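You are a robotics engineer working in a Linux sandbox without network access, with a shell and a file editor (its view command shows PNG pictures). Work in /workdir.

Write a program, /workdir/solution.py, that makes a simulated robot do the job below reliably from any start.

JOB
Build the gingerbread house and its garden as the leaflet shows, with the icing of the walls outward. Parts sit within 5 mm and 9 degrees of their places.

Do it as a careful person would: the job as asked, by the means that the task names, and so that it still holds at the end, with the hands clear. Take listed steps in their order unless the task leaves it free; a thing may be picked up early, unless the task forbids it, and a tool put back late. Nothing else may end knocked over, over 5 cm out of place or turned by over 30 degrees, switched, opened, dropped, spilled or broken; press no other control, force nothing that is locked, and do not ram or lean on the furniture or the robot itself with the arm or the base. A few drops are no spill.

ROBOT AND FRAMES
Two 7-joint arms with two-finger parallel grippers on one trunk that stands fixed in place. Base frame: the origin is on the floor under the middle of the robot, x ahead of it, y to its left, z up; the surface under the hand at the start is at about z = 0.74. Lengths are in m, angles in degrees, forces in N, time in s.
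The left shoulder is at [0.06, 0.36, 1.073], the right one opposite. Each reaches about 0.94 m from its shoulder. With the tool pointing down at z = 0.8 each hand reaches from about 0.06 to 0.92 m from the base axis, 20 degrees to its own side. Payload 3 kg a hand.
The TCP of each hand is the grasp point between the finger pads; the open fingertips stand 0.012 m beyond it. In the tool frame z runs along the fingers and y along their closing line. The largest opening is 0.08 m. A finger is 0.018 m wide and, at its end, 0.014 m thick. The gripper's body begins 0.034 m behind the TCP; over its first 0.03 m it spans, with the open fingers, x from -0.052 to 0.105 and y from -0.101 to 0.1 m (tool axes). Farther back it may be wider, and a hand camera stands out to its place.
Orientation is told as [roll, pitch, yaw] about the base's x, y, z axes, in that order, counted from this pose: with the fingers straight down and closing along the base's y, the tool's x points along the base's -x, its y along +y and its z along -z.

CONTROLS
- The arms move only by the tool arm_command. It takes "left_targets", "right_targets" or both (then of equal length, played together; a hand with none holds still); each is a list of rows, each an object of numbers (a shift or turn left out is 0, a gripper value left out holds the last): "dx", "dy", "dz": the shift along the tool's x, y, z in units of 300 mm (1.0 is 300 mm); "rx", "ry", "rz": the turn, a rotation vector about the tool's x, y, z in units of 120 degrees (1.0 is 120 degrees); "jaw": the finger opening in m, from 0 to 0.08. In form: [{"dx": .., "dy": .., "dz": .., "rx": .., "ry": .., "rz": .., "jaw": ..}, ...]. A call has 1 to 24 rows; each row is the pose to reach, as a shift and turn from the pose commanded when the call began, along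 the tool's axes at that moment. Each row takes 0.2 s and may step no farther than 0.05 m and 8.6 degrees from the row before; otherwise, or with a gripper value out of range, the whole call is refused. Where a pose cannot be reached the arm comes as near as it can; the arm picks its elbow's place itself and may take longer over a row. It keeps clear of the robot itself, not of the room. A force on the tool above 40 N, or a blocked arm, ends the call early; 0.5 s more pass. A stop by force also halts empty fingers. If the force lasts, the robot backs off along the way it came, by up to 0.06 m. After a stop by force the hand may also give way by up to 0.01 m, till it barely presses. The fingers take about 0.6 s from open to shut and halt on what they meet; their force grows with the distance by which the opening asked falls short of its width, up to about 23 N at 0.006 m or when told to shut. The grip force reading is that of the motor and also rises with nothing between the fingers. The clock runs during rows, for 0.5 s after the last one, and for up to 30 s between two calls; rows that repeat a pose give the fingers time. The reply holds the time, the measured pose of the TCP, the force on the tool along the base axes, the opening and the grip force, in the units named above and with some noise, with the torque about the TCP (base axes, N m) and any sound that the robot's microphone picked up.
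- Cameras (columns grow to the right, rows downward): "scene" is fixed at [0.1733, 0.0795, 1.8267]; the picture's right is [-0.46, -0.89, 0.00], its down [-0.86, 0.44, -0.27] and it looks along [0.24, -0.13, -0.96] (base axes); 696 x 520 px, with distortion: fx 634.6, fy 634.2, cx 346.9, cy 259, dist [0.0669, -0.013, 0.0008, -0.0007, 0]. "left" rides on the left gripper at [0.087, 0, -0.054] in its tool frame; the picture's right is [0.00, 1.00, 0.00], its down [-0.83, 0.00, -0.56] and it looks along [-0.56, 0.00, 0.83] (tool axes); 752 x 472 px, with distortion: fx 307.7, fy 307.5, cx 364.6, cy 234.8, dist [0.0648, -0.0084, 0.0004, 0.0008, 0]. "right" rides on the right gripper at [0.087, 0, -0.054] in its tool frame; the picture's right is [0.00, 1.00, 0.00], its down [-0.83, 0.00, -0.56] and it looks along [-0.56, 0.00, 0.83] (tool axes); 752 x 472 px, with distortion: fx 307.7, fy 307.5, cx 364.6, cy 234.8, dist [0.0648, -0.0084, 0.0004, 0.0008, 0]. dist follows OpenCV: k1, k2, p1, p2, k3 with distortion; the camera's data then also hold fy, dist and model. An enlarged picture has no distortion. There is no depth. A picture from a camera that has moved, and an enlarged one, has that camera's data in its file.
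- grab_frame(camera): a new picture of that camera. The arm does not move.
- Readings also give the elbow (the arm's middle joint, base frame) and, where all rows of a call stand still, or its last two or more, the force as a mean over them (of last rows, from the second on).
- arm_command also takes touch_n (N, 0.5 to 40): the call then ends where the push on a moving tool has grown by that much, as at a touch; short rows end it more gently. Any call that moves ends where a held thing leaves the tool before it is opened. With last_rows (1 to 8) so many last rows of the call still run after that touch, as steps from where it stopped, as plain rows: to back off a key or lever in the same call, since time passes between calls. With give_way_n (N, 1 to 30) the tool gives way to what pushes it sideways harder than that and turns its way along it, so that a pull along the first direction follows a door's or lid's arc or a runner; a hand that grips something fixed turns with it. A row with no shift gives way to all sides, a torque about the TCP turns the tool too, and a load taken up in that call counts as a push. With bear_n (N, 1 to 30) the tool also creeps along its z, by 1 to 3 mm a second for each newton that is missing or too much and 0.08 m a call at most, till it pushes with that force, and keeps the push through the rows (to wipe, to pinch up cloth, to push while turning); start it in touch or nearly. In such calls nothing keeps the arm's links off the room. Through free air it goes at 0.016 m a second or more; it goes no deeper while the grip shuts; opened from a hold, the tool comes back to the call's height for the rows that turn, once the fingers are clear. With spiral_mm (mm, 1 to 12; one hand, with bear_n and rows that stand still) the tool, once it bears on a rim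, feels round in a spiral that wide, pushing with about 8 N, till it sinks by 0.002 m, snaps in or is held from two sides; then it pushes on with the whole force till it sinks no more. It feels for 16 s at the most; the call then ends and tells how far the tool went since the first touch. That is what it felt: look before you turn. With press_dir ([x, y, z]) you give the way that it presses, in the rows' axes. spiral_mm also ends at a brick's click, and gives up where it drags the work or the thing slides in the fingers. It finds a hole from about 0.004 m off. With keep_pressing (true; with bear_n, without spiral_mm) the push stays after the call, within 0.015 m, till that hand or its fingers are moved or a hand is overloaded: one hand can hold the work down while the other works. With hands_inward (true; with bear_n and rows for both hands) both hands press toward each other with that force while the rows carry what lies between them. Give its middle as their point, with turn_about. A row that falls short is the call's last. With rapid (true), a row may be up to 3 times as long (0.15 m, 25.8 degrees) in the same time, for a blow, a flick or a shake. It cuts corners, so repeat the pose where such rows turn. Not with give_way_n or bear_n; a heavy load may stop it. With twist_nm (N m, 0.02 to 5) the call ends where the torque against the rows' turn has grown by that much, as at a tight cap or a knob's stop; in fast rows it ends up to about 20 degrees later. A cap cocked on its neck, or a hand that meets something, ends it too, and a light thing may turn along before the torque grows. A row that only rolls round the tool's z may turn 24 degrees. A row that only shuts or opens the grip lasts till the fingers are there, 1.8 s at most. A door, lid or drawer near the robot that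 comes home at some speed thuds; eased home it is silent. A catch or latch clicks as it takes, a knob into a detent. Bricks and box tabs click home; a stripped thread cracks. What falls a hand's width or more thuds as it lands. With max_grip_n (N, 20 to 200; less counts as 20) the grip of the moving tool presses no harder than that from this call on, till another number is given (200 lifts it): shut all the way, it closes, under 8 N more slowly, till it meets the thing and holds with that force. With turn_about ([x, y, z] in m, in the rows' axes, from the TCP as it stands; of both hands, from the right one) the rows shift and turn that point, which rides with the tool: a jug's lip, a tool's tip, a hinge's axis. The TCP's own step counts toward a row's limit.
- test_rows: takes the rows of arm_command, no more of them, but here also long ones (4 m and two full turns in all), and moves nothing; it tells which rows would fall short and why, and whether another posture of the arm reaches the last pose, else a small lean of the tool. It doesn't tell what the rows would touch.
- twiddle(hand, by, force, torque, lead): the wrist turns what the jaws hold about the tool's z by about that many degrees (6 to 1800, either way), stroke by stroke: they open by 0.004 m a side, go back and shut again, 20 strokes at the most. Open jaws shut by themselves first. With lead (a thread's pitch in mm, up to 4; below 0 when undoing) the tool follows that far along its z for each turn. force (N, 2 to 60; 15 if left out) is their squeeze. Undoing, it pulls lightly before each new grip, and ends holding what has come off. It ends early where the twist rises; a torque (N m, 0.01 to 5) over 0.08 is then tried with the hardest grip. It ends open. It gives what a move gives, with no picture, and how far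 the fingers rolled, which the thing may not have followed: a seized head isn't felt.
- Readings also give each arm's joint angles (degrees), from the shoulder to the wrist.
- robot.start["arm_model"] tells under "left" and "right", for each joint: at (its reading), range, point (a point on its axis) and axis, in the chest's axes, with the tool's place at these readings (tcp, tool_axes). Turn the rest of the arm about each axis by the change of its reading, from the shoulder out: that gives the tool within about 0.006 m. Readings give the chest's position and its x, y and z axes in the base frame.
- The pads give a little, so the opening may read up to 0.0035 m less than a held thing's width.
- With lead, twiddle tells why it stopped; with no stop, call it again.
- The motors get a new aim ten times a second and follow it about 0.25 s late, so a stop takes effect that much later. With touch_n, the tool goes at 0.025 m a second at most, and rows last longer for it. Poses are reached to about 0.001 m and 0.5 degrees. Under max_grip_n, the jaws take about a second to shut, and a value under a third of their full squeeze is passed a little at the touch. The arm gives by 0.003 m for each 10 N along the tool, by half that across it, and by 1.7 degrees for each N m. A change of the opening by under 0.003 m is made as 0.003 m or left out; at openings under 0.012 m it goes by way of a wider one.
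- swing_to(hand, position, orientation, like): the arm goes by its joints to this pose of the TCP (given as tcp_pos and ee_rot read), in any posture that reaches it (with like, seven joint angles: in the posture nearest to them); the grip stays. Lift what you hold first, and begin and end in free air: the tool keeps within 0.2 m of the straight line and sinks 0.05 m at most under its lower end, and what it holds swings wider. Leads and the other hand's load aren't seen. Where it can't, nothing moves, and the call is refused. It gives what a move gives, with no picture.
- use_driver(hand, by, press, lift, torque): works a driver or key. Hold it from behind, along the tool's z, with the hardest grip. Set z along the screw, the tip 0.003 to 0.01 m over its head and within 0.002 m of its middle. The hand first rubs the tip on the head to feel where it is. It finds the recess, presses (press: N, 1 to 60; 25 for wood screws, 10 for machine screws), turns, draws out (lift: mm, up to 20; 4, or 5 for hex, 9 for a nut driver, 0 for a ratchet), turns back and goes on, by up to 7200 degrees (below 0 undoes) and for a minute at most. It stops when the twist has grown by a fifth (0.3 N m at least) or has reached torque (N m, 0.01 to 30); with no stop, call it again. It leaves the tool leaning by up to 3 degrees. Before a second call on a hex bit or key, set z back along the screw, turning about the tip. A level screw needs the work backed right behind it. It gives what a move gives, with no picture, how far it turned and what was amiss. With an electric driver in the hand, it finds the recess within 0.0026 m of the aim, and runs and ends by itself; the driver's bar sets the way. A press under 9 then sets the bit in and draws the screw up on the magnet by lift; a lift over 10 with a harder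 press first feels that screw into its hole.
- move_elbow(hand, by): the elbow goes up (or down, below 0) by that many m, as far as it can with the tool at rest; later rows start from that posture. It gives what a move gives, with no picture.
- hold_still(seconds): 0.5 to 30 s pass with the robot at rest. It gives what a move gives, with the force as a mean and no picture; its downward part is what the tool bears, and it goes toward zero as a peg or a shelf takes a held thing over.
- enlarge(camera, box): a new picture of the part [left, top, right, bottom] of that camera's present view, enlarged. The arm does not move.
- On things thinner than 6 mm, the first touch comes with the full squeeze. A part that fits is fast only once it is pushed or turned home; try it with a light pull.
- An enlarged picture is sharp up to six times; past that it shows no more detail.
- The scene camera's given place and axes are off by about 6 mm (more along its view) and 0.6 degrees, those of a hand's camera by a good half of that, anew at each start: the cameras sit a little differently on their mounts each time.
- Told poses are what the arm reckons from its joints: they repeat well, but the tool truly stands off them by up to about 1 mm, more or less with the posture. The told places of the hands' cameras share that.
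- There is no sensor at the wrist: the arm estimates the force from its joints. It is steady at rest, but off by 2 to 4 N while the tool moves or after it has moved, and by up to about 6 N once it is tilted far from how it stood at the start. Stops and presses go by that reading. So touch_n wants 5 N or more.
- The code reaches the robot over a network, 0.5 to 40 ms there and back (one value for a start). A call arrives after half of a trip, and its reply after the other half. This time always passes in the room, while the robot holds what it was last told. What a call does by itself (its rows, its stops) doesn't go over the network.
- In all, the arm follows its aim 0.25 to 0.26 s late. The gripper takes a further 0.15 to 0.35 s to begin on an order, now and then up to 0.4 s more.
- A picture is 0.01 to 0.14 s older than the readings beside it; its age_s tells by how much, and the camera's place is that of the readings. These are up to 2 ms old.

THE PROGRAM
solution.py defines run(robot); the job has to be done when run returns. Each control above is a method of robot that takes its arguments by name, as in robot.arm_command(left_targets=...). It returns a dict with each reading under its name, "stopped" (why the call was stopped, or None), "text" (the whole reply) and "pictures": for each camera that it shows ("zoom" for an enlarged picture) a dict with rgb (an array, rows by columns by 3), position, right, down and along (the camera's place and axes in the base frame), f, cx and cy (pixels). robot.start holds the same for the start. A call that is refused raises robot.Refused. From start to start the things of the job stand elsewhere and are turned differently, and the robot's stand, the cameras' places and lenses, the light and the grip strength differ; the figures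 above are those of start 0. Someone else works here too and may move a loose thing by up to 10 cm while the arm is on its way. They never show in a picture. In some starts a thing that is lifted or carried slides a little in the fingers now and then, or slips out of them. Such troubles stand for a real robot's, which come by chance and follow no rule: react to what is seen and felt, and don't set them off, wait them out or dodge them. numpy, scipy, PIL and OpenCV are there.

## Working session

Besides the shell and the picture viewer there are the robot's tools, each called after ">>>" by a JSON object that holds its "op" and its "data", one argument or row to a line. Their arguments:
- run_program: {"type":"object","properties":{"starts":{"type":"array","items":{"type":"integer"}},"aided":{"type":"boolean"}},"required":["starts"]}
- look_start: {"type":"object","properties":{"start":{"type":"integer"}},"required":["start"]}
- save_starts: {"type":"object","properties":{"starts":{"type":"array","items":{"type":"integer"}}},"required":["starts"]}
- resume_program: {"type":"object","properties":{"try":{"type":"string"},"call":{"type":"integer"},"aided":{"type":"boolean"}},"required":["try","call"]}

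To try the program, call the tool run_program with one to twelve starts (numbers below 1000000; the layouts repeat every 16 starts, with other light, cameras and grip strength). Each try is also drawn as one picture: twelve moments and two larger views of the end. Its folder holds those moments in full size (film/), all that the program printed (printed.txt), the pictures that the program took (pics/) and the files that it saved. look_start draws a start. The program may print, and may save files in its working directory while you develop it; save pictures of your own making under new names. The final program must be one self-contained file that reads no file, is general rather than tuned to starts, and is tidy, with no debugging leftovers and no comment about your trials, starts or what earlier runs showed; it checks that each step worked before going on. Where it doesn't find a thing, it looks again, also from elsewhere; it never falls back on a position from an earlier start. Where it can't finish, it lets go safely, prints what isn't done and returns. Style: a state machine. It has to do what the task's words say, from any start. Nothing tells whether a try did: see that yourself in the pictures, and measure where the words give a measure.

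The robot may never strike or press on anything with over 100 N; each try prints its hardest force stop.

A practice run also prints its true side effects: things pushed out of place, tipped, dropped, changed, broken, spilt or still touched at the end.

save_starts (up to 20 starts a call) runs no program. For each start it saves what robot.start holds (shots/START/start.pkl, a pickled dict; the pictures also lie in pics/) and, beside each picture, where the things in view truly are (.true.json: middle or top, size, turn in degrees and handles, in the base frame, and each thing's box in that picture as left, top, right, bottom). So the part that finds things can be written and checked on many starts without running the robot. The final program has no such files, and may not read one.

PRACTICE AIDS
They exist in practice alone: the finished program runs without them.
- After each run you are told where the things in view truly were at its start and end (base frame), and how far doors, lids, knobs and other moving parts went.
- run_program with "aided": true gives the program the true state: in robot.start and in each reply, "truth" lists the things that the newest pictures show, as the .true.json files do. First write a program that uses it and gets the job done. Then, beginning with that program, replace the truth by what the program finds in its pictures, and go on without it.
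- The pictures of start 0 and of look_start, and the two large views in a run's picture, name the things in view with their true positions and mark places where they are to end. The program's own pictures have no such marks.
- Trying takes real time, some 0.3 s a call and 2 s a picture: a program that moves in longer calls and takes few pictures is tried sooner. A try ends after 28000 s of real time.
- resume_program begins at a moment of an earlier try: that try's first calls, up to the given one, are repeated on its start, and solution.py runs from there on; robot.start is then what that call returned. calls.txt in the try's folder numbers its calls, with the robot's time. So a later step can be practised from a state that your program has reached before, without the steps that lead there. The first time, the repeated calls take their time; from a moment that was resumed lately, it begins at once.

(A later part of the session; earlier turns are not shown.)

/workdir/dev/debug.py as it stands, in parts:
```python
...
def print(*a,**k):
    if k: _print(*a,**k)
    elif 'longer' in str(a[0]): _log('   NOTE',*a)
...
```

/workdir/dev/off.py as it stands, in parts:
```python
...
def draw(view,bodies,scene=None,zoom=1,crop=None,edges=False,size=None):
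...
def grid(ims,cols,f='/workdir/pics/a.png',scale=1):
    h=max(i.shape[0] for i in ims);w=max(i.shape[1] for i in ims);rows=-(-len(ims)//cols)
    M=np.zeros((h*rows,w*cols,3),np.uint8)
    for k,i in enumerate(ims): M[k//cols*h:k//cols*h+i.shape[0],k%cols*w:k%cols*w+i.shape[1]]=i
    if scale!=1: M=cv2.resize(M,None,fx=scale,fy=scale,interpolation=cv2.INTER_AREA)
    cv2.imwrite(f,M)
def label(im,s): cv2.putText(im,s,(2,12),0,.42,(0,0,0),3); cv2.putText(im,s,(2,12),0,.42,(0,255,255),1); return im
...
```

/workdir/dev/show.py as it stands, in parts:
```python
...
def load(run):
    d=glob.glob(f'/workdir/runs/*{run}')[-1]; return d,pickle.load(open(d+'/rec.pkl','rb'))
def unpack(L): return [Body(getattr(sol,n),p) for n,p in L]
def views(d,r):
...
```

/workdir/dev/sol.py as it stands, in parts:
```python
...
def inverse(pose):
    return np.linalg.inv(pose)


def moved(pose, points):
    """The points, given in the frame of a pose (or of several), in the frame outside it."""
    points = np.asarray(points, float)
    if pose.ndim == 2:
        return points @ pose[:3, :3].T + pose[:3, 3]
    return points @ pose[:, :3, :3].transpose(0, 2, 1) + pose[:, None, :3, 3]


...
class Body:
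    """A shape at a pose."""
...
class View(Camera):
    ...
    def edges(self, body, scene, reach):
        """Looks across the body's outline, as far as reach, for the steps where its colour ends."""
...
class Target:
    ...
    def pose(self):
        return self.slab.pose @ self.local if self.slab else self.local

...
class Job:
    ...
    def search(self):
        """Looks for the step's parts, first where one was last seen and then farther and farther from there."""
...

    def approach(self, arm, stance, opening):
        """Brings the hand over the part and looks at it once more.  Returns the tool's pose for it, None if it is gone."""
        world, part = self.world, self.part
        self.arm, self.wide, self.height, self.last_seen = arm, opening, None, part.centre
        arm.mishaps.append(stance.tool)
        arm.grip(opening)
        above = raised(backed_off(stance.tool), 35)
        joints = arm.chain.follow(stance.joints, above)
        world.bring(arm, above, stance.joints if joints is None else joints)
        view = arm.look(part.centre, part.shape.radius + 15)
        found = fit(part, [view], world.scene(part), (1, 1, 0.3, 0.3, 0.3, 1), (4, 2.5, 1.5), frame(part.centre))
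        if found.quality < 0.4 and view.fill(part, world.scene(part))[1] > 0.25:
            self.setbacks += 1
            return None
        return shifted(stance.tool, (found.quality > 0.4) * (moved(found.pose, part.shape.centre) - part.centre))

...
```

```bash
cd /workdir/dev; python show.py 024_start52 49 50 69 70 126 127; grep -c . /dev/null; python - <<'E'
import glob,re,collections
# own-camera slip test: tight and loose quality for every check
for d in sorted(glob.glob('/workdir/runs/024*')):
    L=[l for l in open(d+'/log.txt') if 'has_slipped' in l]; D=collections.defaultdict(list)
    for a,b in zip(L[::2],L[1::2]):
        qa,qb=(float(re.search(r'q=([\d.]+)',x)[1]) for x in(a,b)); D[a.split()[2]].append((qa,qb))
    print(d[-2:],{k[:6]:(round(min(x[0] for x in v),2),round(max(x[0] for x in v),2),f'{sum(b>a+.15 for a,b in v)}/{len(v)}') for k,v in D.items()})
E
```

```text
0
48 {'GABLE': (0.46, 0.84, '17/24'), 'WALL': (0.51, 0.96, '11/18'), 'ROOF': (0.39, 0.72, '2/6'), 'STICK': (0.41, 0.41, '0/1'), 'LOWER_': (0.56, 0.79, '1/6'), 'UPPER_': (0.68, 0.89, '0/6'), 'CANE': (0.49, 0.88, '5/15'), 'RED_GU': (0.42, 0.82, '0/4'), 'GREEN_': (0.0, 0.78, '10/19'), 'FENCE': (0.62, 0.82, '17/19')}
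49 {'GABLE': (0.83, 0.97, '0/4'), 'WALL': (0.62, 0.96, '0/6'), 'ROOF': (0.65, 0.73, '0/2'), 'LOLLIP': (0.23, 0.96, '0/5'), 'STICK': (0.24, 0.39, '2/3'), 'LOWER_': (0.63, 0.92, '1/8'), 'UPPER_': (0.62, 0.95, '0/6'), 'CANE': (0.39, 0.88, '2/8'), 'RED_GU': (0.51, 0.75, '1/3'), 'GREEN_': (0.41, 0.93, '0/4'), 'FENCE': (0.94, 0.99, '0/4')}
50 {'GABLE': (0.85, 0.92, '0/4'), 'WALL': (0.27, 0.97, '0/6'), 'ROOF': (0.45, 0.75, '1/5'), 'STICK': (0.3, 0.3, '0/1'), 'LOWER_': (0.55, 0.76, '5/13'), 'UPPER_': (0.68, 0.94, '0/6'), 'LOLLIP': (0.13, 0.96, '1/21'), 'CANE': (0.5, 1.0, '6/15'), 'RED_GU': (0.58, 0.71, '1/4'), 'GREEN_': (0.37, 0.95, '1/5'), 'FENCE': (0.92, 0.96, '0/4')}
51 {'GABLE': (0.83, 0.97, '0/4'), 'WALL': (0.57, 0.93, '1/13'), 'ROOF': (0.52, 0.7, '0/4'), 'STICK': (0.56, 0.56, '0/1'), 'LOWER_': (0.69, 0.91, '0/4'), 'UPPER_': (0.75, 0.98, '0/9'), 'LOLLIP': (0.13, 0.77, '15/34'), 'CANE': (0.52, 1.0, '10/40'), 'RED_GU': (0.14, 0.94, '4/11'), 'GREEN_': (0.0, 0.71, '0/4'), 'FENCE': (0.76, 0.91, '1/7')}
52 {'GABLE': (0.5, 0.83, '12/15'), 'WALL': (0.39, 0.68, '20/23'), 'ROOF': (0.41, 0.7, '2/6'), 'STICK': (0.32, 0.32, '0/1'), 'LOWER_': (0.58, 0.73, '1/8'), 'UPPER_': (0.51, 0.96, '0/6'), 'LOLLIP': (0.11, 0.93, '0/12'), 'CANE': (0.33, 0.78, '7/12'), 'RED_GU': (0.66, 0.8, '0/4'), 'GREEN_': (0.3, 0.92, '7/13'), 'FENCE': (0.58, 0.87, '0/4')}
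54 {'GABLE': (0.8, 0.88, '1/6'), 'WALL': (0.56, 0.95, '3/7'), 'ROOF': (0.44, 0.62, '1/4'), 'STICK': (0.35, 0.35, '0/1'), 'LOWER_': (0.8, 0.93, '0/4'), 'UPPER_': (0.63, 0.96, '0/6'), 'LOLLIP': (0.4, 0.76, '8/19'), 'CANE': (0.83, 1.0, '1/8'), 'RED_GU': (0.0, 0.97, '0/4'), 'GREEN_': (0.0, 0.93, '0/4'), 'FENCE': (0.85, 0.97, '0/4')}
56 {'GABLE': (0.82, 0.98, '1/6'), 'WALL': (0.6, 0.93, '0/6'), 'ROOF': (0.54, 0.81, '1/4'), 'STICK': (0.73, 0.73, '0/1'), 'LOWER_': (0.89, 0.95, '0/4'), 'UPPER_': (0.88, 0.94, '0/6'), 'LOLLIP': (0.51, 0.97, '0/8'), 'CANE': (0.61, 0.87, '5/17'), 'RED_GU': (0.49, 0.86, '0/4'), 'GREEN_': (0.37, 0.77, '0/4'), 'FENCE': (0.92, 0.99, '0/4')}
59 {'GABLE': (0.67, 0.86, '0/4'), 'WALL': (0.58, 1.0, '12/15'), 'ROOF': (0.56, 0.59, '0/2'), 'STICK': (0.59, 0.59, '0/1'), 'LOWER_': (0.65, 0.92, '0/4'), 'UPPER_': (0.68, 0.97, '0/6'), 'LOLLIP': (0.39, 0.88, '0/5'), 'CANE': (0.79, 1.0, '0/8'), 'RED_GU': (0.0, 0.86, '0/4'), 'FENCE': (0.54, 0.92, '11/13')}
```

View /workdir/pics/a.png

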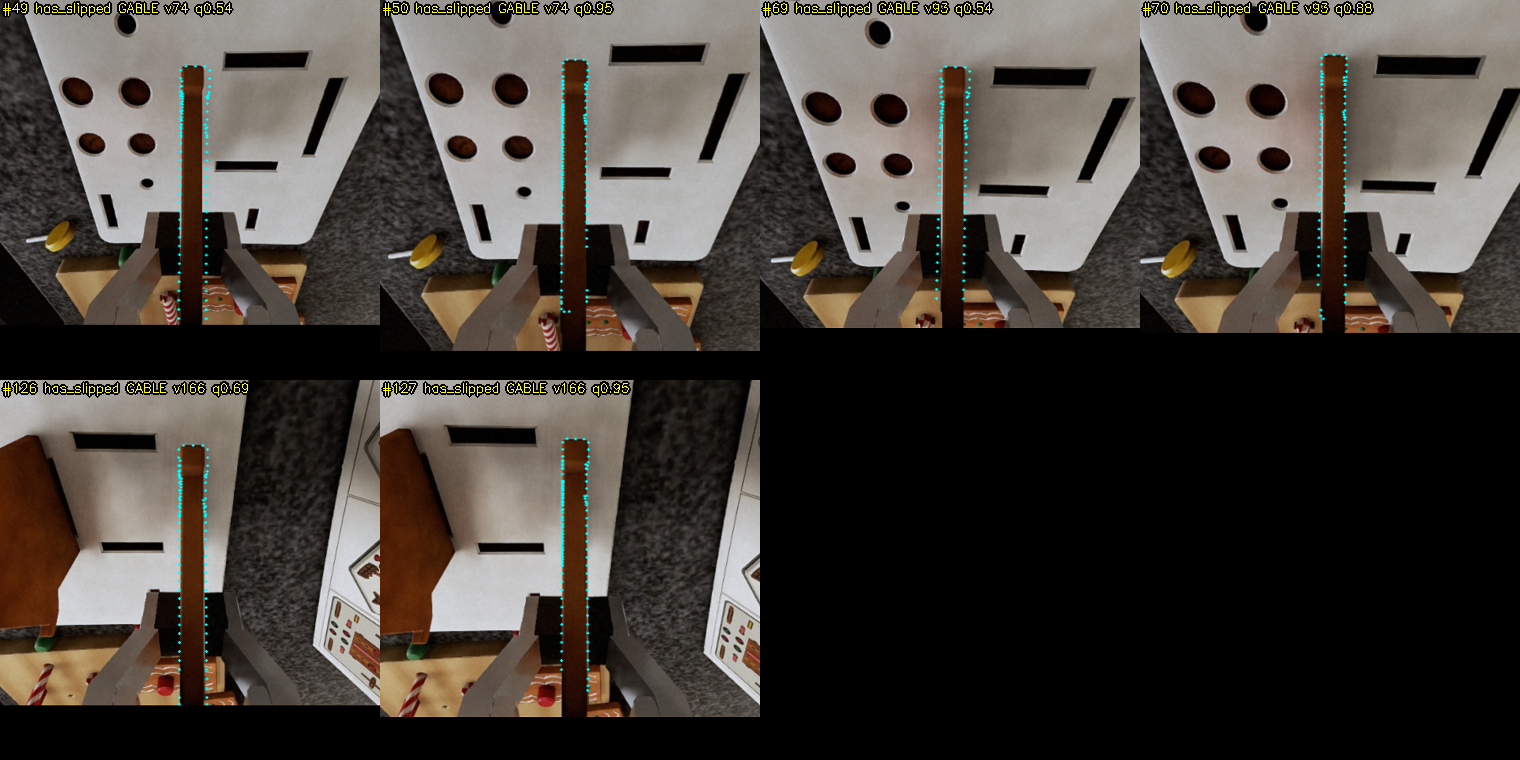

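```bash
cd /workdir/dev; for d in ../runs/024*; do echo ${d: -2} $(grep "opening .* width 8$" $d/log.txt | awk '{printf "%s/%s ",$2,$4}'); done; python - <<'E'
import json,glob
for d in sorted(glob.glob('/workdir/shots/*'))[:16]:
    for f in glob.glob(d+'/pics/*scene*.true.json')[:1]:
        T=json.load(open(f)); T=T if isinstance(T,list) else T.get('things',T)
        print(d[-3:],[(t['name'][:9],t.get('size')) for t in T if t['name'] in('back gable','side wall','gingerbread fence')][:4])
E
```

```text
48 6.1/27 5.9/9 6.7/28 6.1/24 6.8/26 6.3/26 6.3/30 6.5/24 6.5/27 6.3/26 6.5/29
49 7.2/16 7.6/8 7.6/8 7.2/16 7.2/16 7.6/8 7.6/7 7.2/16 7.2/16 7.6/8
50 7.0/23 7.0/22 7.1/20 6.9/18 6.7/21 7.0/20 7.1/19 6.8/23 7.2/21 7.2/18
51 6.7/26 6.8/24 6.8/24 6.8/24 6.8/23 6.8/26 6.7/23 6.7/23 7.0/23 6.5/24
52 6.3/14 6.7/28 5.9/27 5.9/13 6.3/24 6.7/28 6.3/24 6.7/28 6.7/20 6.7/24
54 6.8/22 6.8/15 7.2/22 6.5/22 6.5/22 6.8/22 6.8/24 6.5/20 6.8/15 6.8/21
56 7.0/17 7.4/9 7.4/17 7.4/17 7.4/17 7.4/17 7.4/8 7.4/17 7.4/18 7.4/9 7.4/9
59 6.4/24 6.8/25 6.2/25 6.6/23 6.4/24 6.8/26 6.8/24 6.4/25 6.2/12 6.4/26
s/0 [('back gabl', [0.134, 0.008, 0.107]), ('side wall', [0.082, 0.008, 0.073]), ('side wall', [0.082, 0.008, 0.073]), ('gingerbre', [0.076, 0.008, 0.045])]
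s/1 [('back gabl', [0.134, 0.008, 0.107]), ('side wall', [0.082, 0.008, 0.073]), ('side wall', [0.082, 0.008, 0.073]), ('gingerbre', [0.076, 0.008, 0.045])]
/10 [('back gabl', [0.134, 0.008, 0.107]), ('side wall', [0.082, 0.008, 0.073]), ('side wall', [0.082, 0.008, 0.073]), ('gingerbre', [0.076, 0.008, 0.045])]
/11 [('back gabl', [0.134, 0.008, 0.107]), ('side wall', [0.082, 0.008, 0.073]), ('side wall', [0.082, 0.008, 0.073]), ('gingerbre', [0.076, 0.008, 0.045])]
/12 [('back gabl', [0.134, 0.008, 0.107]), ('side wall', [0.082, 0.008, 0.073]), ('side wall', [0.082, 0.008, 0.073]), ('gingerbre', [0.076, 0.008, 0.045])]
/13 [('back gabl', [0.134, 0.008, 0.107]), ('side wall', [0.082, 0.008, 0.073]), ('side wall', [0.082, 0.008, 0.073]), ('gingerbre', [0.076, 0.008, 0.045])]
/14 [('back gabl', [0.134, 0.008, 0.107]), ('side wall', [0.082, 0.008, 0.073]), ('side wall', [0.082, 0.008, 0.073]), ('gingerbre', [0.076, 0.008, 0.045])]
/15 [('back gabl', [0.134, 0.008, 0.107]), ('side wall', [0.082, 0.008, 0.073]), ('side wall', [0.082, 0.008, 0.073]), ('gingerbre', [0.076, 0.008, 0.045])]
s/2 [('back gabl', [0.134, 0.008, 0.107]), ('side wall', [0.082, 0.008, 0.073]), ('side wall', [0.082, 0.008, 0.073]), ('gingerbre', [0.076, 0.008, 0.045])]
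s/3 [('back gabl', [0.134, 0.008, 0.107]), ('side wall', [0.082, 0.008, 0.073]), ('side wall', [0.082, 0.008, 0.073]), ('gingerbre', [0.076, 0.008, 0.045])]
s/4 [('back gabl', [0.134, 0.008, 0.107]), ('side wall', [0.082, 0.008, 0.073]), ('side wall', [0.082, 0.008, 0.073]), ('gingerbre', [0.076, 0.008, 0.045])]
s/5 [('back gabl', [0.134, 0.008, 0.107]), ('side wall', [0.082, 0.008, 0.073]), ('side wall', [0.082, 0.008, 0.073]), ('gingerbre', [0.076, 0.008, 0.045])]
s/6 [('back gabl', [0.134, 0.008, 0.107]), ('side wall', [0.082, 0.008, 0.073]), ('side wall', [0.082, 0.008, 0.073]), ('gingerbre', [0.076, 0.008, 0.045])]
s/7 [('back gabl', [0.134, 0.008, 0.107]), ('side wall', [0.082, 0.008, 0.073]), ('side wall', [0.082, 0.008, 0.073]), ('gingerbre', [0.076, 0.008, 0.045])]
s/8 [('back gabl', [0.134, 0.008, 0.107]), ('side wall', [0.082, 0.008, 0.073]), ('side wall', [0.082, 0.008, 0.073]), ('gingerbre', [0.076, 0.008, 0.045])]
s/9 [('back gabl', [0.134, 0.008, 0.107]), ('side wall', [0.082, 0.008, 0.073]), ('side wall', [0.082, 0.008, 0.073]), ('gingerbre', [0.076, 0.008, 0.045])]
```

```bash
cd /workdir/dev; python - <<'E'
from show import *
ims=[]
for run,name,which in (('024_start52','GABLE',0),('024_start49','GABLE',0),('024_start52','WALL',0),('024_start49','WALL',0)):
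    d,R=load(run); k=[i for i,r in enumerate(R['rec']) if r['who']=='has_slipped' and r['name']==name][which]; r=R['rec'][k]
    v=views(d,r)[0]; b=Body(getattr(sol,r['name']),r['pose'])
    im=draw(v,[b],unpack(r['scene']),zoom=2.6)[250:1227,760:1140]; ims.append(label(np.ascontiguousarray(im),run+name))
grid(ims,4)
E
```

```text
(no output)
```

View /workdir/pics/a.png

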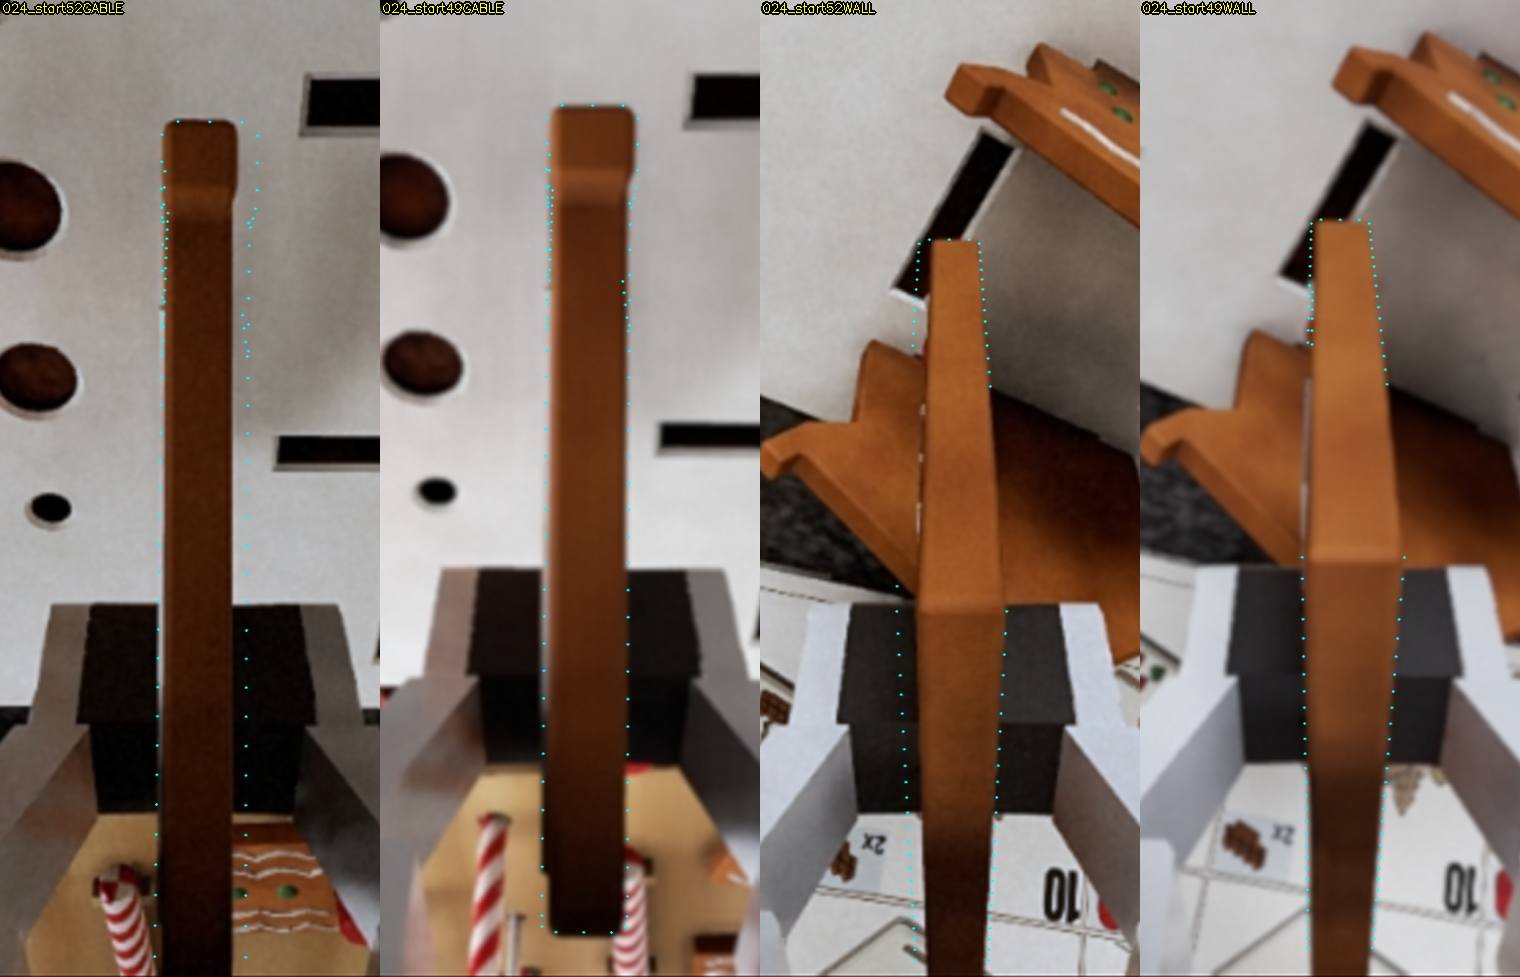

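```bash
cd /workdir/dev; cat > t13.py <<'E'
from show import *
import warnings; warnings.filterwarnings('ignore')
def thick(v,b,sc):
    e=v.edges(b,sc,1.8)
    if not e: return np.nan
    n=e.normal@b.pose[:3,:3]; loc=moved(inverse(b.pose),e.seen); side=np.abs(n[:,1])>.9
    y=e.point[:,1]+((loc-e.point)*n).sum(1)/np.where(side,n[:,1],1)
    a,c=y[side&(e.point[:,1]>3)],y[side&(e.point[:,1]<-3)]
    return np.median(a)-np.median(c) if min(len(a),len(c))>4 else np.nan
for run in sys.argv[1:]:
    d,R=load(run); out=[]
    for st in (0,1,2,3,7,8,18,19):
        row=[]
        for who in ('approach','has_slipped','judge'):
            rs=[r for r in R['rec'] if r['who']==who and r['step']==st and len(r['views'])==1][:1]
            row+=[thick(views(d,r)[0],Body(getattr(sol,r['name']),r['pose']),unpack(r['scene'])) for r in rs] or [np.nan]
        out.append('/'.join(f'{x:.1f}' for x in row))
    print(run[-2:],*out)
E
python t13.py 024_start{48,49,50,51,52,54,56,59}
```

```text
48 7.8/6.8/7.4 7.8/7.0/7.3 7.9/7.3/7.2 7.9/7.4/8.0 8.3/7.2/8.1 8.2/6.3/7.7 7.9/6.9/6.5 7.9/6.6/7.0
49 7.9/7.5/7.7 8.2/7.8/7.7 7.9/7.7/8.1 8.0/7.7/8.2 8.3/8.2/9.2 8.4/8.4/8.5 8.3/7.5/7.6 8.3/7.7/8.0
50 8.0/7.2/7.7 7.8/7.2/7.4 7.9/7.5/7.8 8.0/7.2/7.9 8.1/6.8/7.3 8.2/7.5/8.2 8.1/7.7/7.7 8.2/7.4/7.9
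51 8.0/7.2/7.6 8.0/7.5/7.5 8.0/7.5/7.6 8.0/7.6/7.7 8.4/8.0/8.4 8.4/7.7/8.3 8.1/7.3/7.0 8.2/7.1/7.4
52 8.0/6.4/6.7 8.0/7.0/7.5 8.0/6.6/6.8 8.0/6.2/7.0 8.2/7.2/8.2 8.2/7.1/7.4 8.3/7.0/7.4 8.2/7.3/7.6
54 7.9/7.0/7.5 7.9/7.1/7.3 8.0/7.6/7.8 7.9/6.7/7.7 8.2/7.4/8.0 8.4/7.3/8.1 8.0/7.0/7.6 8.1/7.2/7.8
56 8.0/7.5/8.0 8.0/7.4/8.0 8.1/7.6/8.1 8.0/7.7/8.0 8.2/8.2/9.0 8.2/7.5/7.9 8.1/8.0/8.1 8.1/8.0/8.2
59 8.1/7.1/6.9 8.0/7.4/7.6 8.0/6.9/7.6 8.1/7.2/7.7 8.2/7.6/8.4 8.4/7.7/8.2 8.1/6.3/6.8 8.4/7.2/7.5
```

```bash
cd /workdir; ls -t dev | head -70 | tr '\n' ' '; echo; ls runs | tr '\n' ' '; echo; grep -il "grip" runs/0[01]*/printed.txt | head -30; sed -n 1,3p runs/024_start52/calls.txt | cut -c1-300; sed -n 62,72p runs/024_start52/calls.txt | cut -c1-260
```

```text
t13.py kin.out sol.py kin.py t12.py t11.py t10.py sum.py debug.py src_bak4 sim.py refined.pkl ed.py t9.py t8.py kin.txt t7.py t6.py t5.py s0.py x.py show.py src off.py t4.py t3.py cal009.pkl t2.py t1.py ex2.py build.py ex1.py m3.py k2.py k1.pkl k1.py m2.py m1.py u.py cal4.npy ba1.py corr4r.npy ba0.py lib0.py mont.py 
002_start7 003_start4 004_start4 005_start4 006_start0 006_start1 006_start2 006_start3 006_start4 006_start5 006_start6 006_start9 007_start4 008_start4 009_start21 009_start22 009_start23 009_start24 009_start26 009_start27 009_start28 009_start30 010_start17 011_start16 011_start17 011_start18 011_start21 012_start18 013_start16 014_start18 015_start16 016_start18 017_start18 018_start18 019_start16 020_start16 020_start17 020_start18 020_start21 021_start32 021_start33 021_start34 021_start35 021_start36 021_start37 021_start38 021_start39 022_start40 022_start41 022_start42 022_start43 022_start44 022_start45 022_start46 022_start47 023_start19 023_start22 023_start25 023_start26 024_start48 024_start49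 024_start50 024_start51 024_start52 024_start54 024_start56 024_start59 
runs/003_start4/printed.txt
1 1.9 s swing_to
2 3.6 s swing_to
3 4.6 s hold_still
62 105.4 s swing_to
63 107.5 s arm_command
64 108.5 s hold_still
65 108.5 s enlarge
66 110.5 s arm_command
67 112.6 s arm_command
68 116.2 s arm_command
69 118.2 s arm_command
70 119.7 s arm_command
71 121.9 s swing_to
72 124.7 s arm_command
```

```bash
cd /workdir; for r in 003_start4 004_start4 005_start4 007_start4 008_start4 012_start18 014_start18 016_start18 017_start18 018_start18; do echo "== $r"; ls runs/$r | tr '\n' ' '; head -c 900 runs/$r/printed.txt; done 2>&1 | cut -c1-200 | head -90; cat dev/ex2.py | head -40
```

```text
== 003_start4
a0.pkl a0.png a1.pkl a1.png calls.txt film film.png pics printed.txt s0.pkl s0.png solution.py z00.pkl z00.png z01.pkl z01.png z02.pkl z02.png z03.pkl z03.png z10.pkl z10.png z11.pkl z11.png z12.pkl z
left_tcp_pos: [0.4499, 0.5008, 1.08]
left_ee_rot: [-0.1, -0.1, 0.0]
left_wrist_force: [-0.2, -0.9, 2.0]
left_wrist_torque: [-0.02, -0.06, 0.08]
left_grip_width: 0.0801
left_gripper_force: 0.1
left_joint angles: [-7.5, -24.1, -11.5, 141.8, -5.1, 62.0, -15.6]
left_elbow: [0.003, 0.3691, 1.3938]
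right_tcp_pos: [0.5805, -0.1456, 0.9814]
right_ee_rot: [0.0, 0.0, 0.0]
right_wrist_force: [0.2, 0.0, 0.0]
right_wrist_torque: [-0.04, 0.05, 0.0]
right_grip_width: 0.0801
right_gripper_force: 0.1
right_joint angles: [17.0, 8.6, 5.5, 121.7, -1.1, 49.8, 23.2]
right_elbow: [0.1801, -0.3149, 1.373]
left joints allow a turn about the tool's z of: [240.0, -190.0]
chest position: [0.0001, -0.0001, 1.073]
chest axes: [[1.0, 0.0001, -0.0001], [-0.0001, 1.0, 0.0001], [0.0001, -0.0001, 1.0]] [] 0.38442277908325195
[{'name': 'iced house base', 'centre': [0.487, 0.037, 0.75], 'size': [0.3, 0.22, 0.02],== 004_start4
base0.pkl base0.png base1.pkl base1.png base2.pkl base2.png base3.pkl base3.png base4.pkl base4.png base5.pkl base5.png basez0.pkl basez0.png basez1.pkl basez1.png basez2.pkl basez2.png basez3.pkl bas
[0.40543 0.037   0.95416] [0.406, 0.0362, 0.9545] [0.1, 0.2, -0.2] [33.9, 5.5, 15.0, 130.6, -1.7, 44.1, 50.3]
[0.4677896  0.00372661 0.94713064] [0.4674, 0.0041, 0.9473] [0.0, 10.1, 60.4] [27.0, 14.0, 16.3, 118.4, -8.1, 58.1, -12.4]
[0.5062104  0.00372661 0.94713064] [0.5066, 0.004, 0.9475] [0.1, 10.2, 120.1] [22.0, 15.5, 20.3, 118.1, -19.8, 51.2, -65.4]
[0.46230358 0.06643204 0.94713064] [0.463, 0.0666, 0.9472] [0.2, 10.5, -50.7] [37.0, 15.0, 7.7, 118.8, 11.8, 45.8, 86.9]
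[0.487      0.07804645 0.93657959] [0.487, 0.0787, 0.937] [-0.3, 34.3, 90.5] [37.4, 37.5, 19.7, 85.0, -30.5, 90.2, -25.8]
[ 0.47104645 -0.25        0.93657959] [0.4701, -0.2499, 0.9367] [0.1, 34.2, 0.7] [10.2, 9.9, 1.9, 125.2, 6.3, 78.7, 8.5]
[ 0.34843 -0.25     0.95416] [0.3491, -0.2501, 0.9534] [-== 005_start4
Lbase0.pkl Lbase0.png Lbase1.pkl Lbase1.png Lbase2.pkl Lbase2.png Lbase3.pkl Lbase3.png Lbase4.pkl Lbase4.png Lbase5.pkl Lbase5.png Lbase6.pkl Lbase6.png Rbase0.pkl Rbase0.png Rbase1.pkl Rbase1.png Rb
None [0.2, -0.9, 4.5] [0.5551, 0.3666, 0.8352]
gf 0.0066 20.9 [0.7, 1.4, 1.9] [0.4997, 0.2831, 0.8348]
None [-0.8, 1.2, 1.5] [0.4992, 0.2824, 0.8352]
sw 0.0068 21.1 [-1.6, 0.8, 20.7] [0.4455, 0.2715, 0.8108]
STOP stopped in row 7 (left hand): the force on the tool changed by as much as was asked; the commanded pose now lies on the row's line, as far along as the tool got
stopped in row 7 (left hand): the force on the tool changed by as much as was asked; the commanded pose now lies on the row's line, as far along as the tool got [-3.4, -0.3, 3.2] [0.4451, 0.2716, 0.81
ut 0.0068 20.9 [0.2, -0.6, 5.0] [0.5556, 0.2551, 0.8078]
STOP stopped in row 6 (left hand): the force on the tool changed by as much as was asked; the commanded pose now lies on the row's line, as far along as the tool got
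stopped in row 6 (left hand): the force on t== 007_start4
calls.txt film film.png fing20.pkl fing20.png fing50.pkl fing50.png fing80.pkl fing80.png kin.pkl pics printed.txt solution.py steps.txt == 008_start4
calls.txt caneS.pkl caneS.png film film.png gum.pkl gum.png leaf.pkl leaf.png leaf2.pkl leaf2.png lolS.pkl lolS.png lolT.pkl lolT.png pics printed.txt roofS.pkl roofS.png roofT.pkl roofT.png solution.
calls.txt film film.png m.png pics printed.txt solution.py 0 20.3 0.1 20.3 0.0 
0.5 19.5 1.5 19.5 1.5 
1 19.5 2.4 19.5 2.8 []
1.5 19.2 3.6 19.2 2.8 
2 18.7 3.9 18.2 1.5 
2.5 18.2 3.0 18.2 3.2 
3 18.2 3.1 18.2 3.4 
4 17.7 6.0 17.7 5.4 
5 17.4 8.6 17.4 8.6 
7 16.6 18.0 16.6 17.8 []
== 014_start18
calls.txt film film.png log.txt pics printed.txt solution.py == 016_start18
calls.txt film film.png log.txt pics printed.txt solution.py == 017_start18
calls.txt film film.png log.txt printed.txt solution.py == 018_start18
calls.txt film film.png log.txt printed.txt solution.py 
import pickle,cv2,numpy as np
from u import Cam
from sol import *
try:
    import matplotlib; print('mpl')
except Exception as e: print(e)
S={k:[] for k in('all','wood','ginger','roof')}
for s in [21,22,23,24,26,27,28,30]:
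    L=pickle.load(open(f'/workdir/runs/009_start{s}/log.pkl','rb'))
    for h in ('left','right'):
        e=[e for e in L if e['tag']=='cal' and e['h']==h][1]
        b=[t for t in e['truth'] if 'base' in t['name']][0]
        c=Cam(e['p']); P=np.array(b['centre'])+np.c_[np.random.uniform(-.07,.07,(500,2)),np.full(500,.01)]
        uv=c.proj(P).round().astype(int); ok=(uv>=0).all(1)&(uv<(752,472)).all(1); v=e['p']['rgb'][uv[ok,1],uv[ok,0]]
        w=np.median(v,0); g=w.mean()/w
        for e in L:
            if e['h']==h and e['tag'] in('rack','board'):
                im=cv2.GaussianBlur(e['p']['rgb'].astype(np.float32),(0,0),0.8)*g
                S['all'].append(im[::2,::2].reshape(-1,3))
A=np.vstack(S['all']).astype(np.float32)
hsv=cv2.cvtColor(A[None]/255,cv2.COLOR_RGB2HSV)[0]
hue=(hsv[:,0]+30)%360-30
ims=[]
for lo,hi in((.1,.25),(.25,.45),(.45,.7),(.7,1.2)):
    m=(hsv[:,2]>lo)&(hsv[:,2]<=hi)
    H,_,_=np.histogram2d(hsv[m,1],hue[m],bins=(100,200),range=((0,1),(-30,170)))
    im=cv2.applyColorMap((np.log1p(H)/np.log1p(H.max())*255).astype(np.uint8)[::-1],cv2.COLORMAP_INFERNO); im=cv2.resize(im,None,fx=4,fy=4,interpolation=0)
    for h in range(-20,170,10): cv2.putText(im,str(h),((h+30)*4-6,396),0,.35,(0,255,0)); cv2.line(im,((h+30)*4,0),((h+30)*4,8),(0,255,0))
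    for sv in range(1,10): cv2.putText(im,'.%d'%sv,(0,400-sv*40+3),0,.35,(0,255,0))
    cv2.putText(im,f'V {lo}-{hi}',(600,30),0,.6,(255,255,255)); ims.append(im)
cv2.imwrite('../pics/a.png',np.vstack([np.hstack(ims[:2]),np.hstack(ims[2:])]))
```

```bash
cd /workdir; cp solution.py /tmp/sol_keep.py; cat > solution.py <<'E'
import numpy as np
def run(robot):
    def jaw(w,n=3,**k):
        r=robot.arm_command(left_targets=[{"jaw":w/1000}]*n,**k); return f"{r['left_grip_width']*1000:.1f}/{r['left_gripper_force']:.1f}"
    def still():
        r=robot.hold_still(seconds=1.0); return f"{r['left_grip_width']*1000:.1f}/{r['left_gripper_force']:.1f}"
    def pic():
        rgb=robot.enlarge(camera="left",box=[305,150,425,225])["pictures"]["zoom"]["rgb"].astype(float)
        b=((rgb[...,0]-rgb[...,2])/(rgb[...,0]+20)>0.45)
        return [int(b[k].sum()) for k in (100,236,380)]
    print(robot.start['left_grip_width'],pic())
    for w in (10,9,8.5,8,7.5,7,6.5,6,5.5,5,4.3):
        print(w,jaw(w),still(),pic(),'open',jaw(18),pic())
E
```

```text
(no output)
```

>>> {"op": "resume_program", "data": {
  "try": "024_start52",
  "call": 67
}}

```text
start 52: the program ran to its end; ended at 167 s after 56 calls; force stops 0; side effects: none; picture: runs/025_start52/film.png
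truly, at the start (base frame, m): iced house base middle [0.487, 0.037, 0.75], turned -94.0 degrees; back gable middle [0.555, 0.367, 0.798], turned -90.0 degrees; front gable middle [0.5, 0.283, 0.798], turned -90.0 degrees; side wall middle [0.445, 0.378, 0.781], turned -90.0 degrees; side wall middle [0.445, 0.272, 0.781], turned -90.0 degrees; lower tree half middle [0.39, 0.378, 0.783], turned -90.0 degrees; gingerbread fence middle [0.335, 0.378, 0.767], turned -90.0 degrees; lower tree half middle [0.39, 0.272, 0.783], turned -90.0 degrees; gingerbread fence middle [0.335, 0.272, 0.767], turned -90.0 degrees; upper tree half middle [0.555, 0.255, 0.782], turned -90.0 degrees; roof panel middle [0.517, -0.213, 0.769], turned -90.0 degrees; candy cane middle [0.379, -0.198, 0.782], turned -90.0 degrees; upper tree half middle [0.5, 0.395, 0.782], turned -90.0 degrees; roof panel middle [0.581, -0.334, 0.769], turned 12.0 degrees; candy cane middle [0.379, -0.334, 0.782], turned -90.0 degrees; sugar stick middle [0.427, -0.265, 0.765], turned -90.0 degrees
truly, at the end (base frame, m): iced house base middle [0.487, 0.037, 0.75], turned -94.0 degrees; back gable middle [0.555, 0.367, 0.798], turned -90.0 degrees; front gable middle [0.5, 0.283, 0.798], turned -90.0 degrees; side wall middle [0.445, 0.378, 0.781], turned -90.0 degrees; side wall middle [0.445, 0.272, 0.781], turned -90.0 degrees; lower tree half middle [0.39, 0.272, 0.783], turned -90.0 degrees; gingerbread fence middle [0.335, 0.272, 0.767], turned -90.0 degrees; upper tree half middle [0.555, 0.255, 0.782], turned -90.0 degrees; roof panel middle [0.517, -0.213, 0.769], turned -90.0 degrees; candy cane middle [0.379, -0.198, 0.782], turned -90.0 degrees; upper tree half middle [0.5, 0.395, 0.782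], turned -90.0 degrees; roof panel middle [0.581, -0.334, 0.769], turned 12.0 degrees; candy cane middle [0.379, -0.334, 0.782], turned -90.0 degrees; sugar stick middle [0.427, -0.265, 0.765], turned -90.0 degrees; red gumdrop middle [0.5, -0.127, 0.75], turned 8.0 degrees; green gumdrop middle [0.386, -0.145, 0.75], turned 173.0 degrees
0.0222 [752, 749, 566]
10 9.2/0.1 9.2/0.1 [752, 744, 584] open 18.1/0.1 [752, 747, 566]
9 8.5/0.1 8.5/0.1 [752, 751, 589] open 17.8/0.1 [752, 750, 573]
8.5 8.1/0.5 8.1/1.2 [752, 751, 576] open 18.1/0.1 [752, 742, 552]
8 8.1/0.2 8.1/0.7 [752, 751, 577] open 18.1/0.1 [752, 750, 582]
7.5 8.1/0.0 8.1/0.4 [752, 750, 585] open 18.1/0.1 [752, 745, 542]
7 8.5/0.1 8.5/0.0 [752, 750, 573] open 18.5/0.0 [752, 748, 573]
6.5 8.1/0.0 8.1/0.1 [752, 748, 571] open 18.1/0.1 [752, 746, 585]
6 7.4/8.9 7.4/9.0 [752, 743, 570] open 17.4/0.1 [752, 747, 558]
5.5 8.1/0.0 5.9/26.8 [752, 734, 574] open 18.1/0.0 [752, 740, 548]
5 5.6/33.3 5.6/3.9 [752, 731, 563] open 17.8/0.1 [752, 733, 561]
4.3 5.6/6.9 5.6/7.1 [752, 728, 572] open 18.5/0.0 [752, 728, 554]
```

```bash
cd /workdir/dev; for d in ../runs/024*; do echo ${d: -2} $(grep "opening .* width" $d/log.txt | grep -v "width 8$" | awk '{printf "%s:%s/%s ",$6,$2,$4}'); done; cat > ../solution.py <<'E'
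import numpy as np
def run(robot):
    f=lambda r:f"{r['left_grip_width']*1000:.1f}/{r['left_gripper_force']:.1f}"
    def jaw(w,n=3,**k):
        t=now[0]; r=robot.arm_command(left_targets=[{"jaw":w/1000}]*n,**k); now[0]=r['clock']; return f(r)+f"({now[0]-t:.1f}s)"
    def still(s=1.0):
        r=robot.hold_still(seconds=s); now[0]=r['clock']; return f(r)
    now=[robot.start['clock']]
    for w in (6.6,6.6,6.3,6.3,6.3,6,6,6,5.7,5.7,5.4,5.4,5.1,5.1):
        print(w,jaw(w),still(.5),still(.5),still(2),still(8),'open',jaw(13))
E
```

```text
48 20:18.2/13 20:18.2/14 14:13.0/15 10:9.7/1 33.8:32.9/18 9.8:9.0/25 17.5:15.5/13 17.5:15.7/9 17.5:15.5/12 17.5:15.7/10 17.5:15.7/9 17.5:15.7/9
49 20:19.0/5 20:19.0/6 29.3:28.1/6 14:13.3/7 29.3:28.1/6 9.8:9.5/8 9.8:9.5/8 17.5:16.3/6 17.5:16.0/5 17.5:16.3/6
50 20:18.6/9 20:18.4/10 20:18.4/10 14:13.5/12 29.3:27.7/9 29.3:27.6/11 10:8.8/18 10:8.7/18 10:8.8/13 9.8:9.1/19 9.8:9.2/15 17.5:15.7/10 17.5:15.9/9 17.5:15.9/8 17.5:16.0/7
51 20:18.4/10 20:18.4/9 14:13.5/14 29.3:27.6/8 29.3:27.7/8 10:8.7/19 10:8.7/17 10:8.4/21 10:8.6/17 9.8:9.1/20 9.8:8.9/22 9.8:9.1/22 17.5:16.1/7 17.5:15.8/8 17.5:16.0/10 17.5:15.8/7 17.5:16.1/8
52 20:18.1/15 20:18.1/13 14:12.9/19 10:8.9/23 10:8.9/21 10:8.9/19 9.8:8.9/24 9.8:9.2/25 17.5:15.5/13 17.5:15.5/14 17.5:15.5/12 17.5:15.2/14
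54 20:18.4/12 20:18.4/12 14:13.0/15 29.3:27.4/11 9.8:9.0/20 9.8:9.0/20 17.5:15.5/12 17.5:15.8/11 17.5:15.8/10 17.5:15.5/10 10:9.4/14 10:9.0/18
56 20:18.7/6 20:18.7/6 14:13.3/8 10:9.4/13 9.8:9.4/8 9.8:9.4/8 17.5:16.0/5 17.5:16.4/6 17.5:16.4/6 17.5:16.4/4 10:9.4/13
59 20:18.0/14 20:18.0/13 14:13.2/17 29.3:27.2/12 29.3:27.4/11 9.8:9.0/22 9.8:9.0/24 17.5:15.4/11 17.5:15.4/13
```

>>> {"op": "resume_program", "data": {
  "try": "024_start52",
  "call": 67
}}

```text
start 52: the program ran to its end; ended at 344 s after 84 calls; force stops 0; side effects: none; picture: runs/026_start52/film.png
truly, at the start (base frame, m): iced house base middle [0.487, 0.037, 0.75], turned -94.0 degrees; back gable middle [0.555, 0.367, 0.798], turned -90.0 degrees; front gable middle [0.5, 0.283, 0.798], turned -90.0 degrees; side wall middle [0.445, 0.378, 0.781], turned -90.0 degrees; side wall middle [0.445, 0.272, 0.781], turned -90.0 degrees; lower tree half middle [0.39, 0.378, 0.783], turned -90.0 degrees; gingerbread fence middle [0.335, 0.378, 0.767], turned -90.0 degrees; lower tree half middle [0.39, 0.272, 0.783], turned -90.0 degrees; gingerbread fence middle [0.335, 0.272, 0.767], turned -90.0 degrees; upper tree half middle [0.555, 0.255, 0.782], turned -90.0 degrees; roof panel middle [0.517, -0.213, 0.769], turned -90.0 degrees; candy cane middle [0.379, -0.198, 0.782], turned -90.0 degrees; upper tree half middle [0.5, 0.395, 0.782], turned -90.0 degrees; roof panel middle [0.581, -0.334, 0.769], turned 12.0 degrees; candy cane middle [0.379, -0.334, 0.782], turned -90.0 degrees; sugar stick middle [0.427, -0.265, 0.765], turned -90.0 degrees
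truly, at the end (base frame, m): iced house base middle [0.487, 0.037, 0.75], turned -94.0 degrees; back gable middle [0.555, 0.367, 0.798], turned -90.0 degrees; front gable middle [0.5, 0.283, 0.798], turned -90.0 degrees; side wall middle [0.445, 0.378, 0.781], turned -90.0 degrees; side wall middle [0.445, 0.272, 0.781], turned -90.0 degrees; lower tree half middle [0.39, 0.378, 0.783], turned -90.0 degrees; lower tree half middle [0.39, 0.272, 0.783], turned -90.0 degrees; gingerbread fence middle [0.335, 0.272, 0.767], turned -90.0 degrees; upper tree half middle [0.555, 0.255, 0.782], turned -90.0 degrees; roof panel middle [0.517, -0.213, 0.769], turned -90.0 degrees; candy cane middle [0.379, -0.198, 0.782], turned -90.0 degrees; upper tree half middle [0.5, 0.395, 0.782], turned -90.0 degrees; roof panel middle [0.581, -0.334, 0.769], turned 12.0 degrees; candy cane middle [0.379, -0.334, 0.782], turned -90.0 degrees; sugar stick middle [0.427, -0.265, 0.765], turned -90.0 degrees; red gumdrop middle [0.5, -0.127, 0.75], turned 8.0 degrees
6.6 8.5/0.1(2.4s) 6.3/27.0 11.1/0.1 6.7/3.5 6.7/3.6 open 12.6/0.0(1.3s)
6.6 8.9/0.1(2.2s) 7.4/0.1 7.4/0.0 7.4/0.1 7.4/0.0 open 13.3/0.0(1.3s)
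6.3 7.8/0.2(2.4s) 7.8/0.1 7.8/0.1 7.8/0.0 7.8/0.1 open 12.9/0.0(1.3s)
6.3 7.8/0.1(1.3s) 7.8/0.0 7.8/0.0 7.8/0.1 7.8/0.2 open 12.9/0.2(1.4s)
6.3 7.8/0.1(1.5s) 7.8/0.1 7.8/0.1 7.8/0.1 7.8/0.0 open 12.9/0.3(1.3s)
6 7.4/0.0(1.3s) 7.4/0.0 7.4/0.0 7.4/0.1 7.4/0.1 open 13.3/0.0(1.5s)
6 11.1/0.1(2.6s) 5.6/32.6 5.2/31.6 5.2/31.9 5.2/32.2 open 13.3/0.0(1.3s)
6 7.0/0.0(1.3s) 7.0/0.0 7.0/0.1 7.0/0.0 7.0/0.1 open 12.9/0.0(1.5s)
5.7 6.3/0.3(1.9s) 6.3/0.1 6.3/0.1 6.3/0.3 6.3/0.0 open 13.3/0.0(1.3s)
5.7 5.9/2.7(2.0s) 5.9/2.8 5.9/2.8 5.9/2.3 5.9/2.3 open 12.9/0.1(1.5s)
5.4 5.2/37.0(2.2s) 4.8/35.9 4.8/35.2 4.8/35.6 4.8/35.9 open 12.9/0.0(1.5s)
5.4 5.6/1.0(2.1s) 5.6/1.2 5.6/1.6 5.6/1.3 5.6/0.4 open 12.6/0.1(1.5s)
5.1 7.0/0.0(3.2s) 12.6/2.9 7.8/0.0 4.4/37.7 4.4/37.9 open 12.6/0.0(1.3s)
5.1 5.9/0.1(3.4s) 5.9/0.0 5.9/0.1 5.9/0.1 5.9/0.1 open 12.9/0.1(1.5s)
```

```bash
cd /workdir/dev; cp /tmp/sol_keep.py ../solution.py; awk '/^4 PICK/,/^5 CHOOSE/' ../runs/024_start52/log.txt | grep -v "follow\|anchor" | cut -c1-150 | head -30;  awk '/^5 PICK/,/^5 SEARCH/' ../runs/024_start50/log.txt | grep -v "follow\|anchor" | cut -c1-150 | head -36
```

```text
4 PICK call 414 clock 624
   #311 approach ROOF v[419] q=1.00/1.00 d=[-0.2  0.2 -0.   0.   0.6 -0. ] T [-0.4 -0.3 -0. ] 0
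   opening 18.1 squeeze 15 width 20
4 CARRY call 423 clock 641
   cost 1.0 gap 7 drop 2.0 height 16 tool [520.1  76.  852.8  -0.   35.   85.9]
4 ALIGN call 426 clock 649
   #314 has_slipped ROOF v[428] q=0.41/0.41 d=[-0.2 -0.  -0.  -0.  -0.5  0.2] T [0.2 4.5 5.8] 35
   #315 has_slipped ROOF v[428] q=0.68/0.68 d=[ 3.1  0.  -4.8  0.1 -0.5  0.3]
4 MEASURE call 428 clock 650
   #320 measure ROOF v[439, 434, 431] q=0.70/0.69 d=[ 2.6  1.7 -4.1 -2.4 -1.2 -0.8]
   #321 measure ROOF v[439, 434, 431] q=0.63/0.73 d=[-1.7  1.   1.2 -1.1  0.2 -0.3]
   #322 measure ROOF v[439, 434, 431] q=0.70/0.69 d=[-5.6  1.7 -3.7 -2.6 16.7 -0.4]
   #323 measure ROOF v[439, 434, 431] q=0.71/0.70 d=[ 10.5   1.8  -2.2  -2.3 -18.8  -1. ]
   cpu 3.5
   held [ 2.6  1.7 -4.1 -2.4 -1.2 -0.8]
4 ALIGN call 439 clock 668
   #326 has_slipped ROOF v[441] q=0.70/0.70 d=[ 0.6  0.  -0.4  0.2 -0.4 -0.3]
   #327 has_slipped ROOF v[441] q=0.70/0.70 d=[ 1.   0.1 -0.7  0.1 -0.8 -0.4]
4 ALIGN call 443 clock 672
   #330 has_slipped ROOF v[445] q=0.70/0.70 d=[ 0.6 -0.  -0.4  0.1 -0.5 -0.3]
   #331 has_slipped ROOF v[445] q=0.69/0.69 d=[ 0.8 -0.2 -0.6  0.5 -0.5 -0.2]
4 SEAT call 445 clock 673
4 RELEASE call 447 clock 676
4 VERIFY call 450 clock 680
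   #334 judge ROOF v[452] q=0.91/0.91 d=[ 0.7 -2.3  0.  -0.3 -0.6 -0.3] T [0.2 4.  6.7] 35
   #335 judge ROOF v[452] q=0.92/0.92 d=[ 0.7 -2.5 -0.  -0.1 -0.7 -0.2] T [0.1 4.  6.8] 35
   placed [2.3 0.7] short -0.3
5 CHOOSE call 452 clock 681
5 PICK call 204 clock 331
   #117 approach ROOF v[208] q=1.00/1.00 d=[ 0.1  0.5 -0.1  0.1  0.2 -0. ] T [-0.9 -0.5  1. ] 0
   opening 18.4 squeeze 10 width 20
5 CARRY call 212 clock 345
   cost 0.9 gap 7 drop 2.0 height 16 tool [ 595.6 -111.3  851.7    0.   -35.    90. ]
5 ALIGN call 215 clock 350
   #120 has_slipped ROOF v[217] q=0.45/0.45 d=[-1.3 -0.9 -1.4 -0.5  0.2  0.4]
   #121 has_slipped ROOF v[217] q=0.61/0.61 d=[-3.5  0.5 -4.1  0.2  0.3 -0.1]
5 MEASURE call 217 clock 351
   #126 measure ROOF v[227, 224, 220] q=0.51/0.61 d=[-3.3  0.6 -3.3  0.1  1.6 -0.1]
   #127 measure ROOF v[227, 224, 220] q=0.51/0.60 d=[-7.3  0.6  2.3  0.2  1.4 -0.1]
   #128 measure ROOF v[227, 224, 220] q=0.28/0.21 d=[ 0.1  0.8 -2.8  0.2  2.9 -0. ]
   #129 measure ROOF v[227, 224, 220] q=0.47/0.53 d=[-10.4  -0.1  -1.    0.3  18.5  -0.1]
   held [-3.3  0.6 -3.3  0.1  1.6 -0.1]
5 ALIGN call 227 clock 363
   #132 has_slipped ROOF v[229] q=0.58/0.58 d=[-0.1 -0.  -0.7  0.  -0.8  0. ]
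   #133 has_slipped ROOF v[229] q=0.59/0.59 d=[-0.2 -0.1 -0.8  0.  -1.1  0. ]
5 ALIGN call 231 clock 367
   #136 has_slipped ROOF v[233] q=0.56/0.56 d=[-0.1 -0.  -0.7 -0.  -0.8  0.1]
   #137 has_slipped ROOF v[233] q=0.57/0.57 d=[-0.2 -0.1 -0.8  0.  -1.2  0. ]
5 SEAT call 233 clock 368
5 RELEASE call 235 clock 371
5 VERIFY call 238 clock 375
   #140 judge ROOF v[240] q=0.01/0.01 d=[ 0.   0.2 -0.2  0.1 -0.1 -0.5]
   #141 judge ROOF v[240] q=0.22/0.22 d=[-2.3 -3.2 -9.3 -9.5 -4.  -3.5]
   #144 judge ROOF v[248, 245, 240] q=0.02/0.01 d=[ 0.4  0.8  0.1  0.  -0.   0.9]
   #145 judge ROOF v[248, 245, 240] q=0.13/0.16 d=[ 4.4 -5.1 -6.2 -8.8  2.4 -0.3]
   SETBACK the part does not sit in its place
5 RECOVER call 248 clock 390
5 CHOOSE call 248 clock 390
5 SEARCH call 248 clock 390
5 PICK call 265 clock 422
   #162 approach ROOF v[269] q=1.00/1.00 d=[ 0.7  0.2 -0.  -0.1 -0.1 -0. ] T [-0.9 -0.1  0.6] 0
   opening 18.4 squeeze 10 width 20
5 CARRY call 273 clock 435
   cost 0.8 gap 7 drop 2.0 height 16 tool [ 595.6 -111.3  851.7   35.     0.    -0. ]
```

```bash
cd /workdir/dev; python - <<'E'
from show import *
ims=[]
for run,ks in (('024_start52',(314,320,334)),('024_start50',(126,144))):
    d,R=load(run)
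    for k in ks:
        r=R['rec'][k]; b=Body(getattr(sol,r['name']),r['pose'] if k in(334,) else r['start'])
        for v in views(d,r): ims.append(label(draw(v,[b],unpack(r['scene']),crop=b,size=380),f"{run[-2:]} #{k} v{v.n}"))
grid(ims,4)
E
```

```text
(no output)
```

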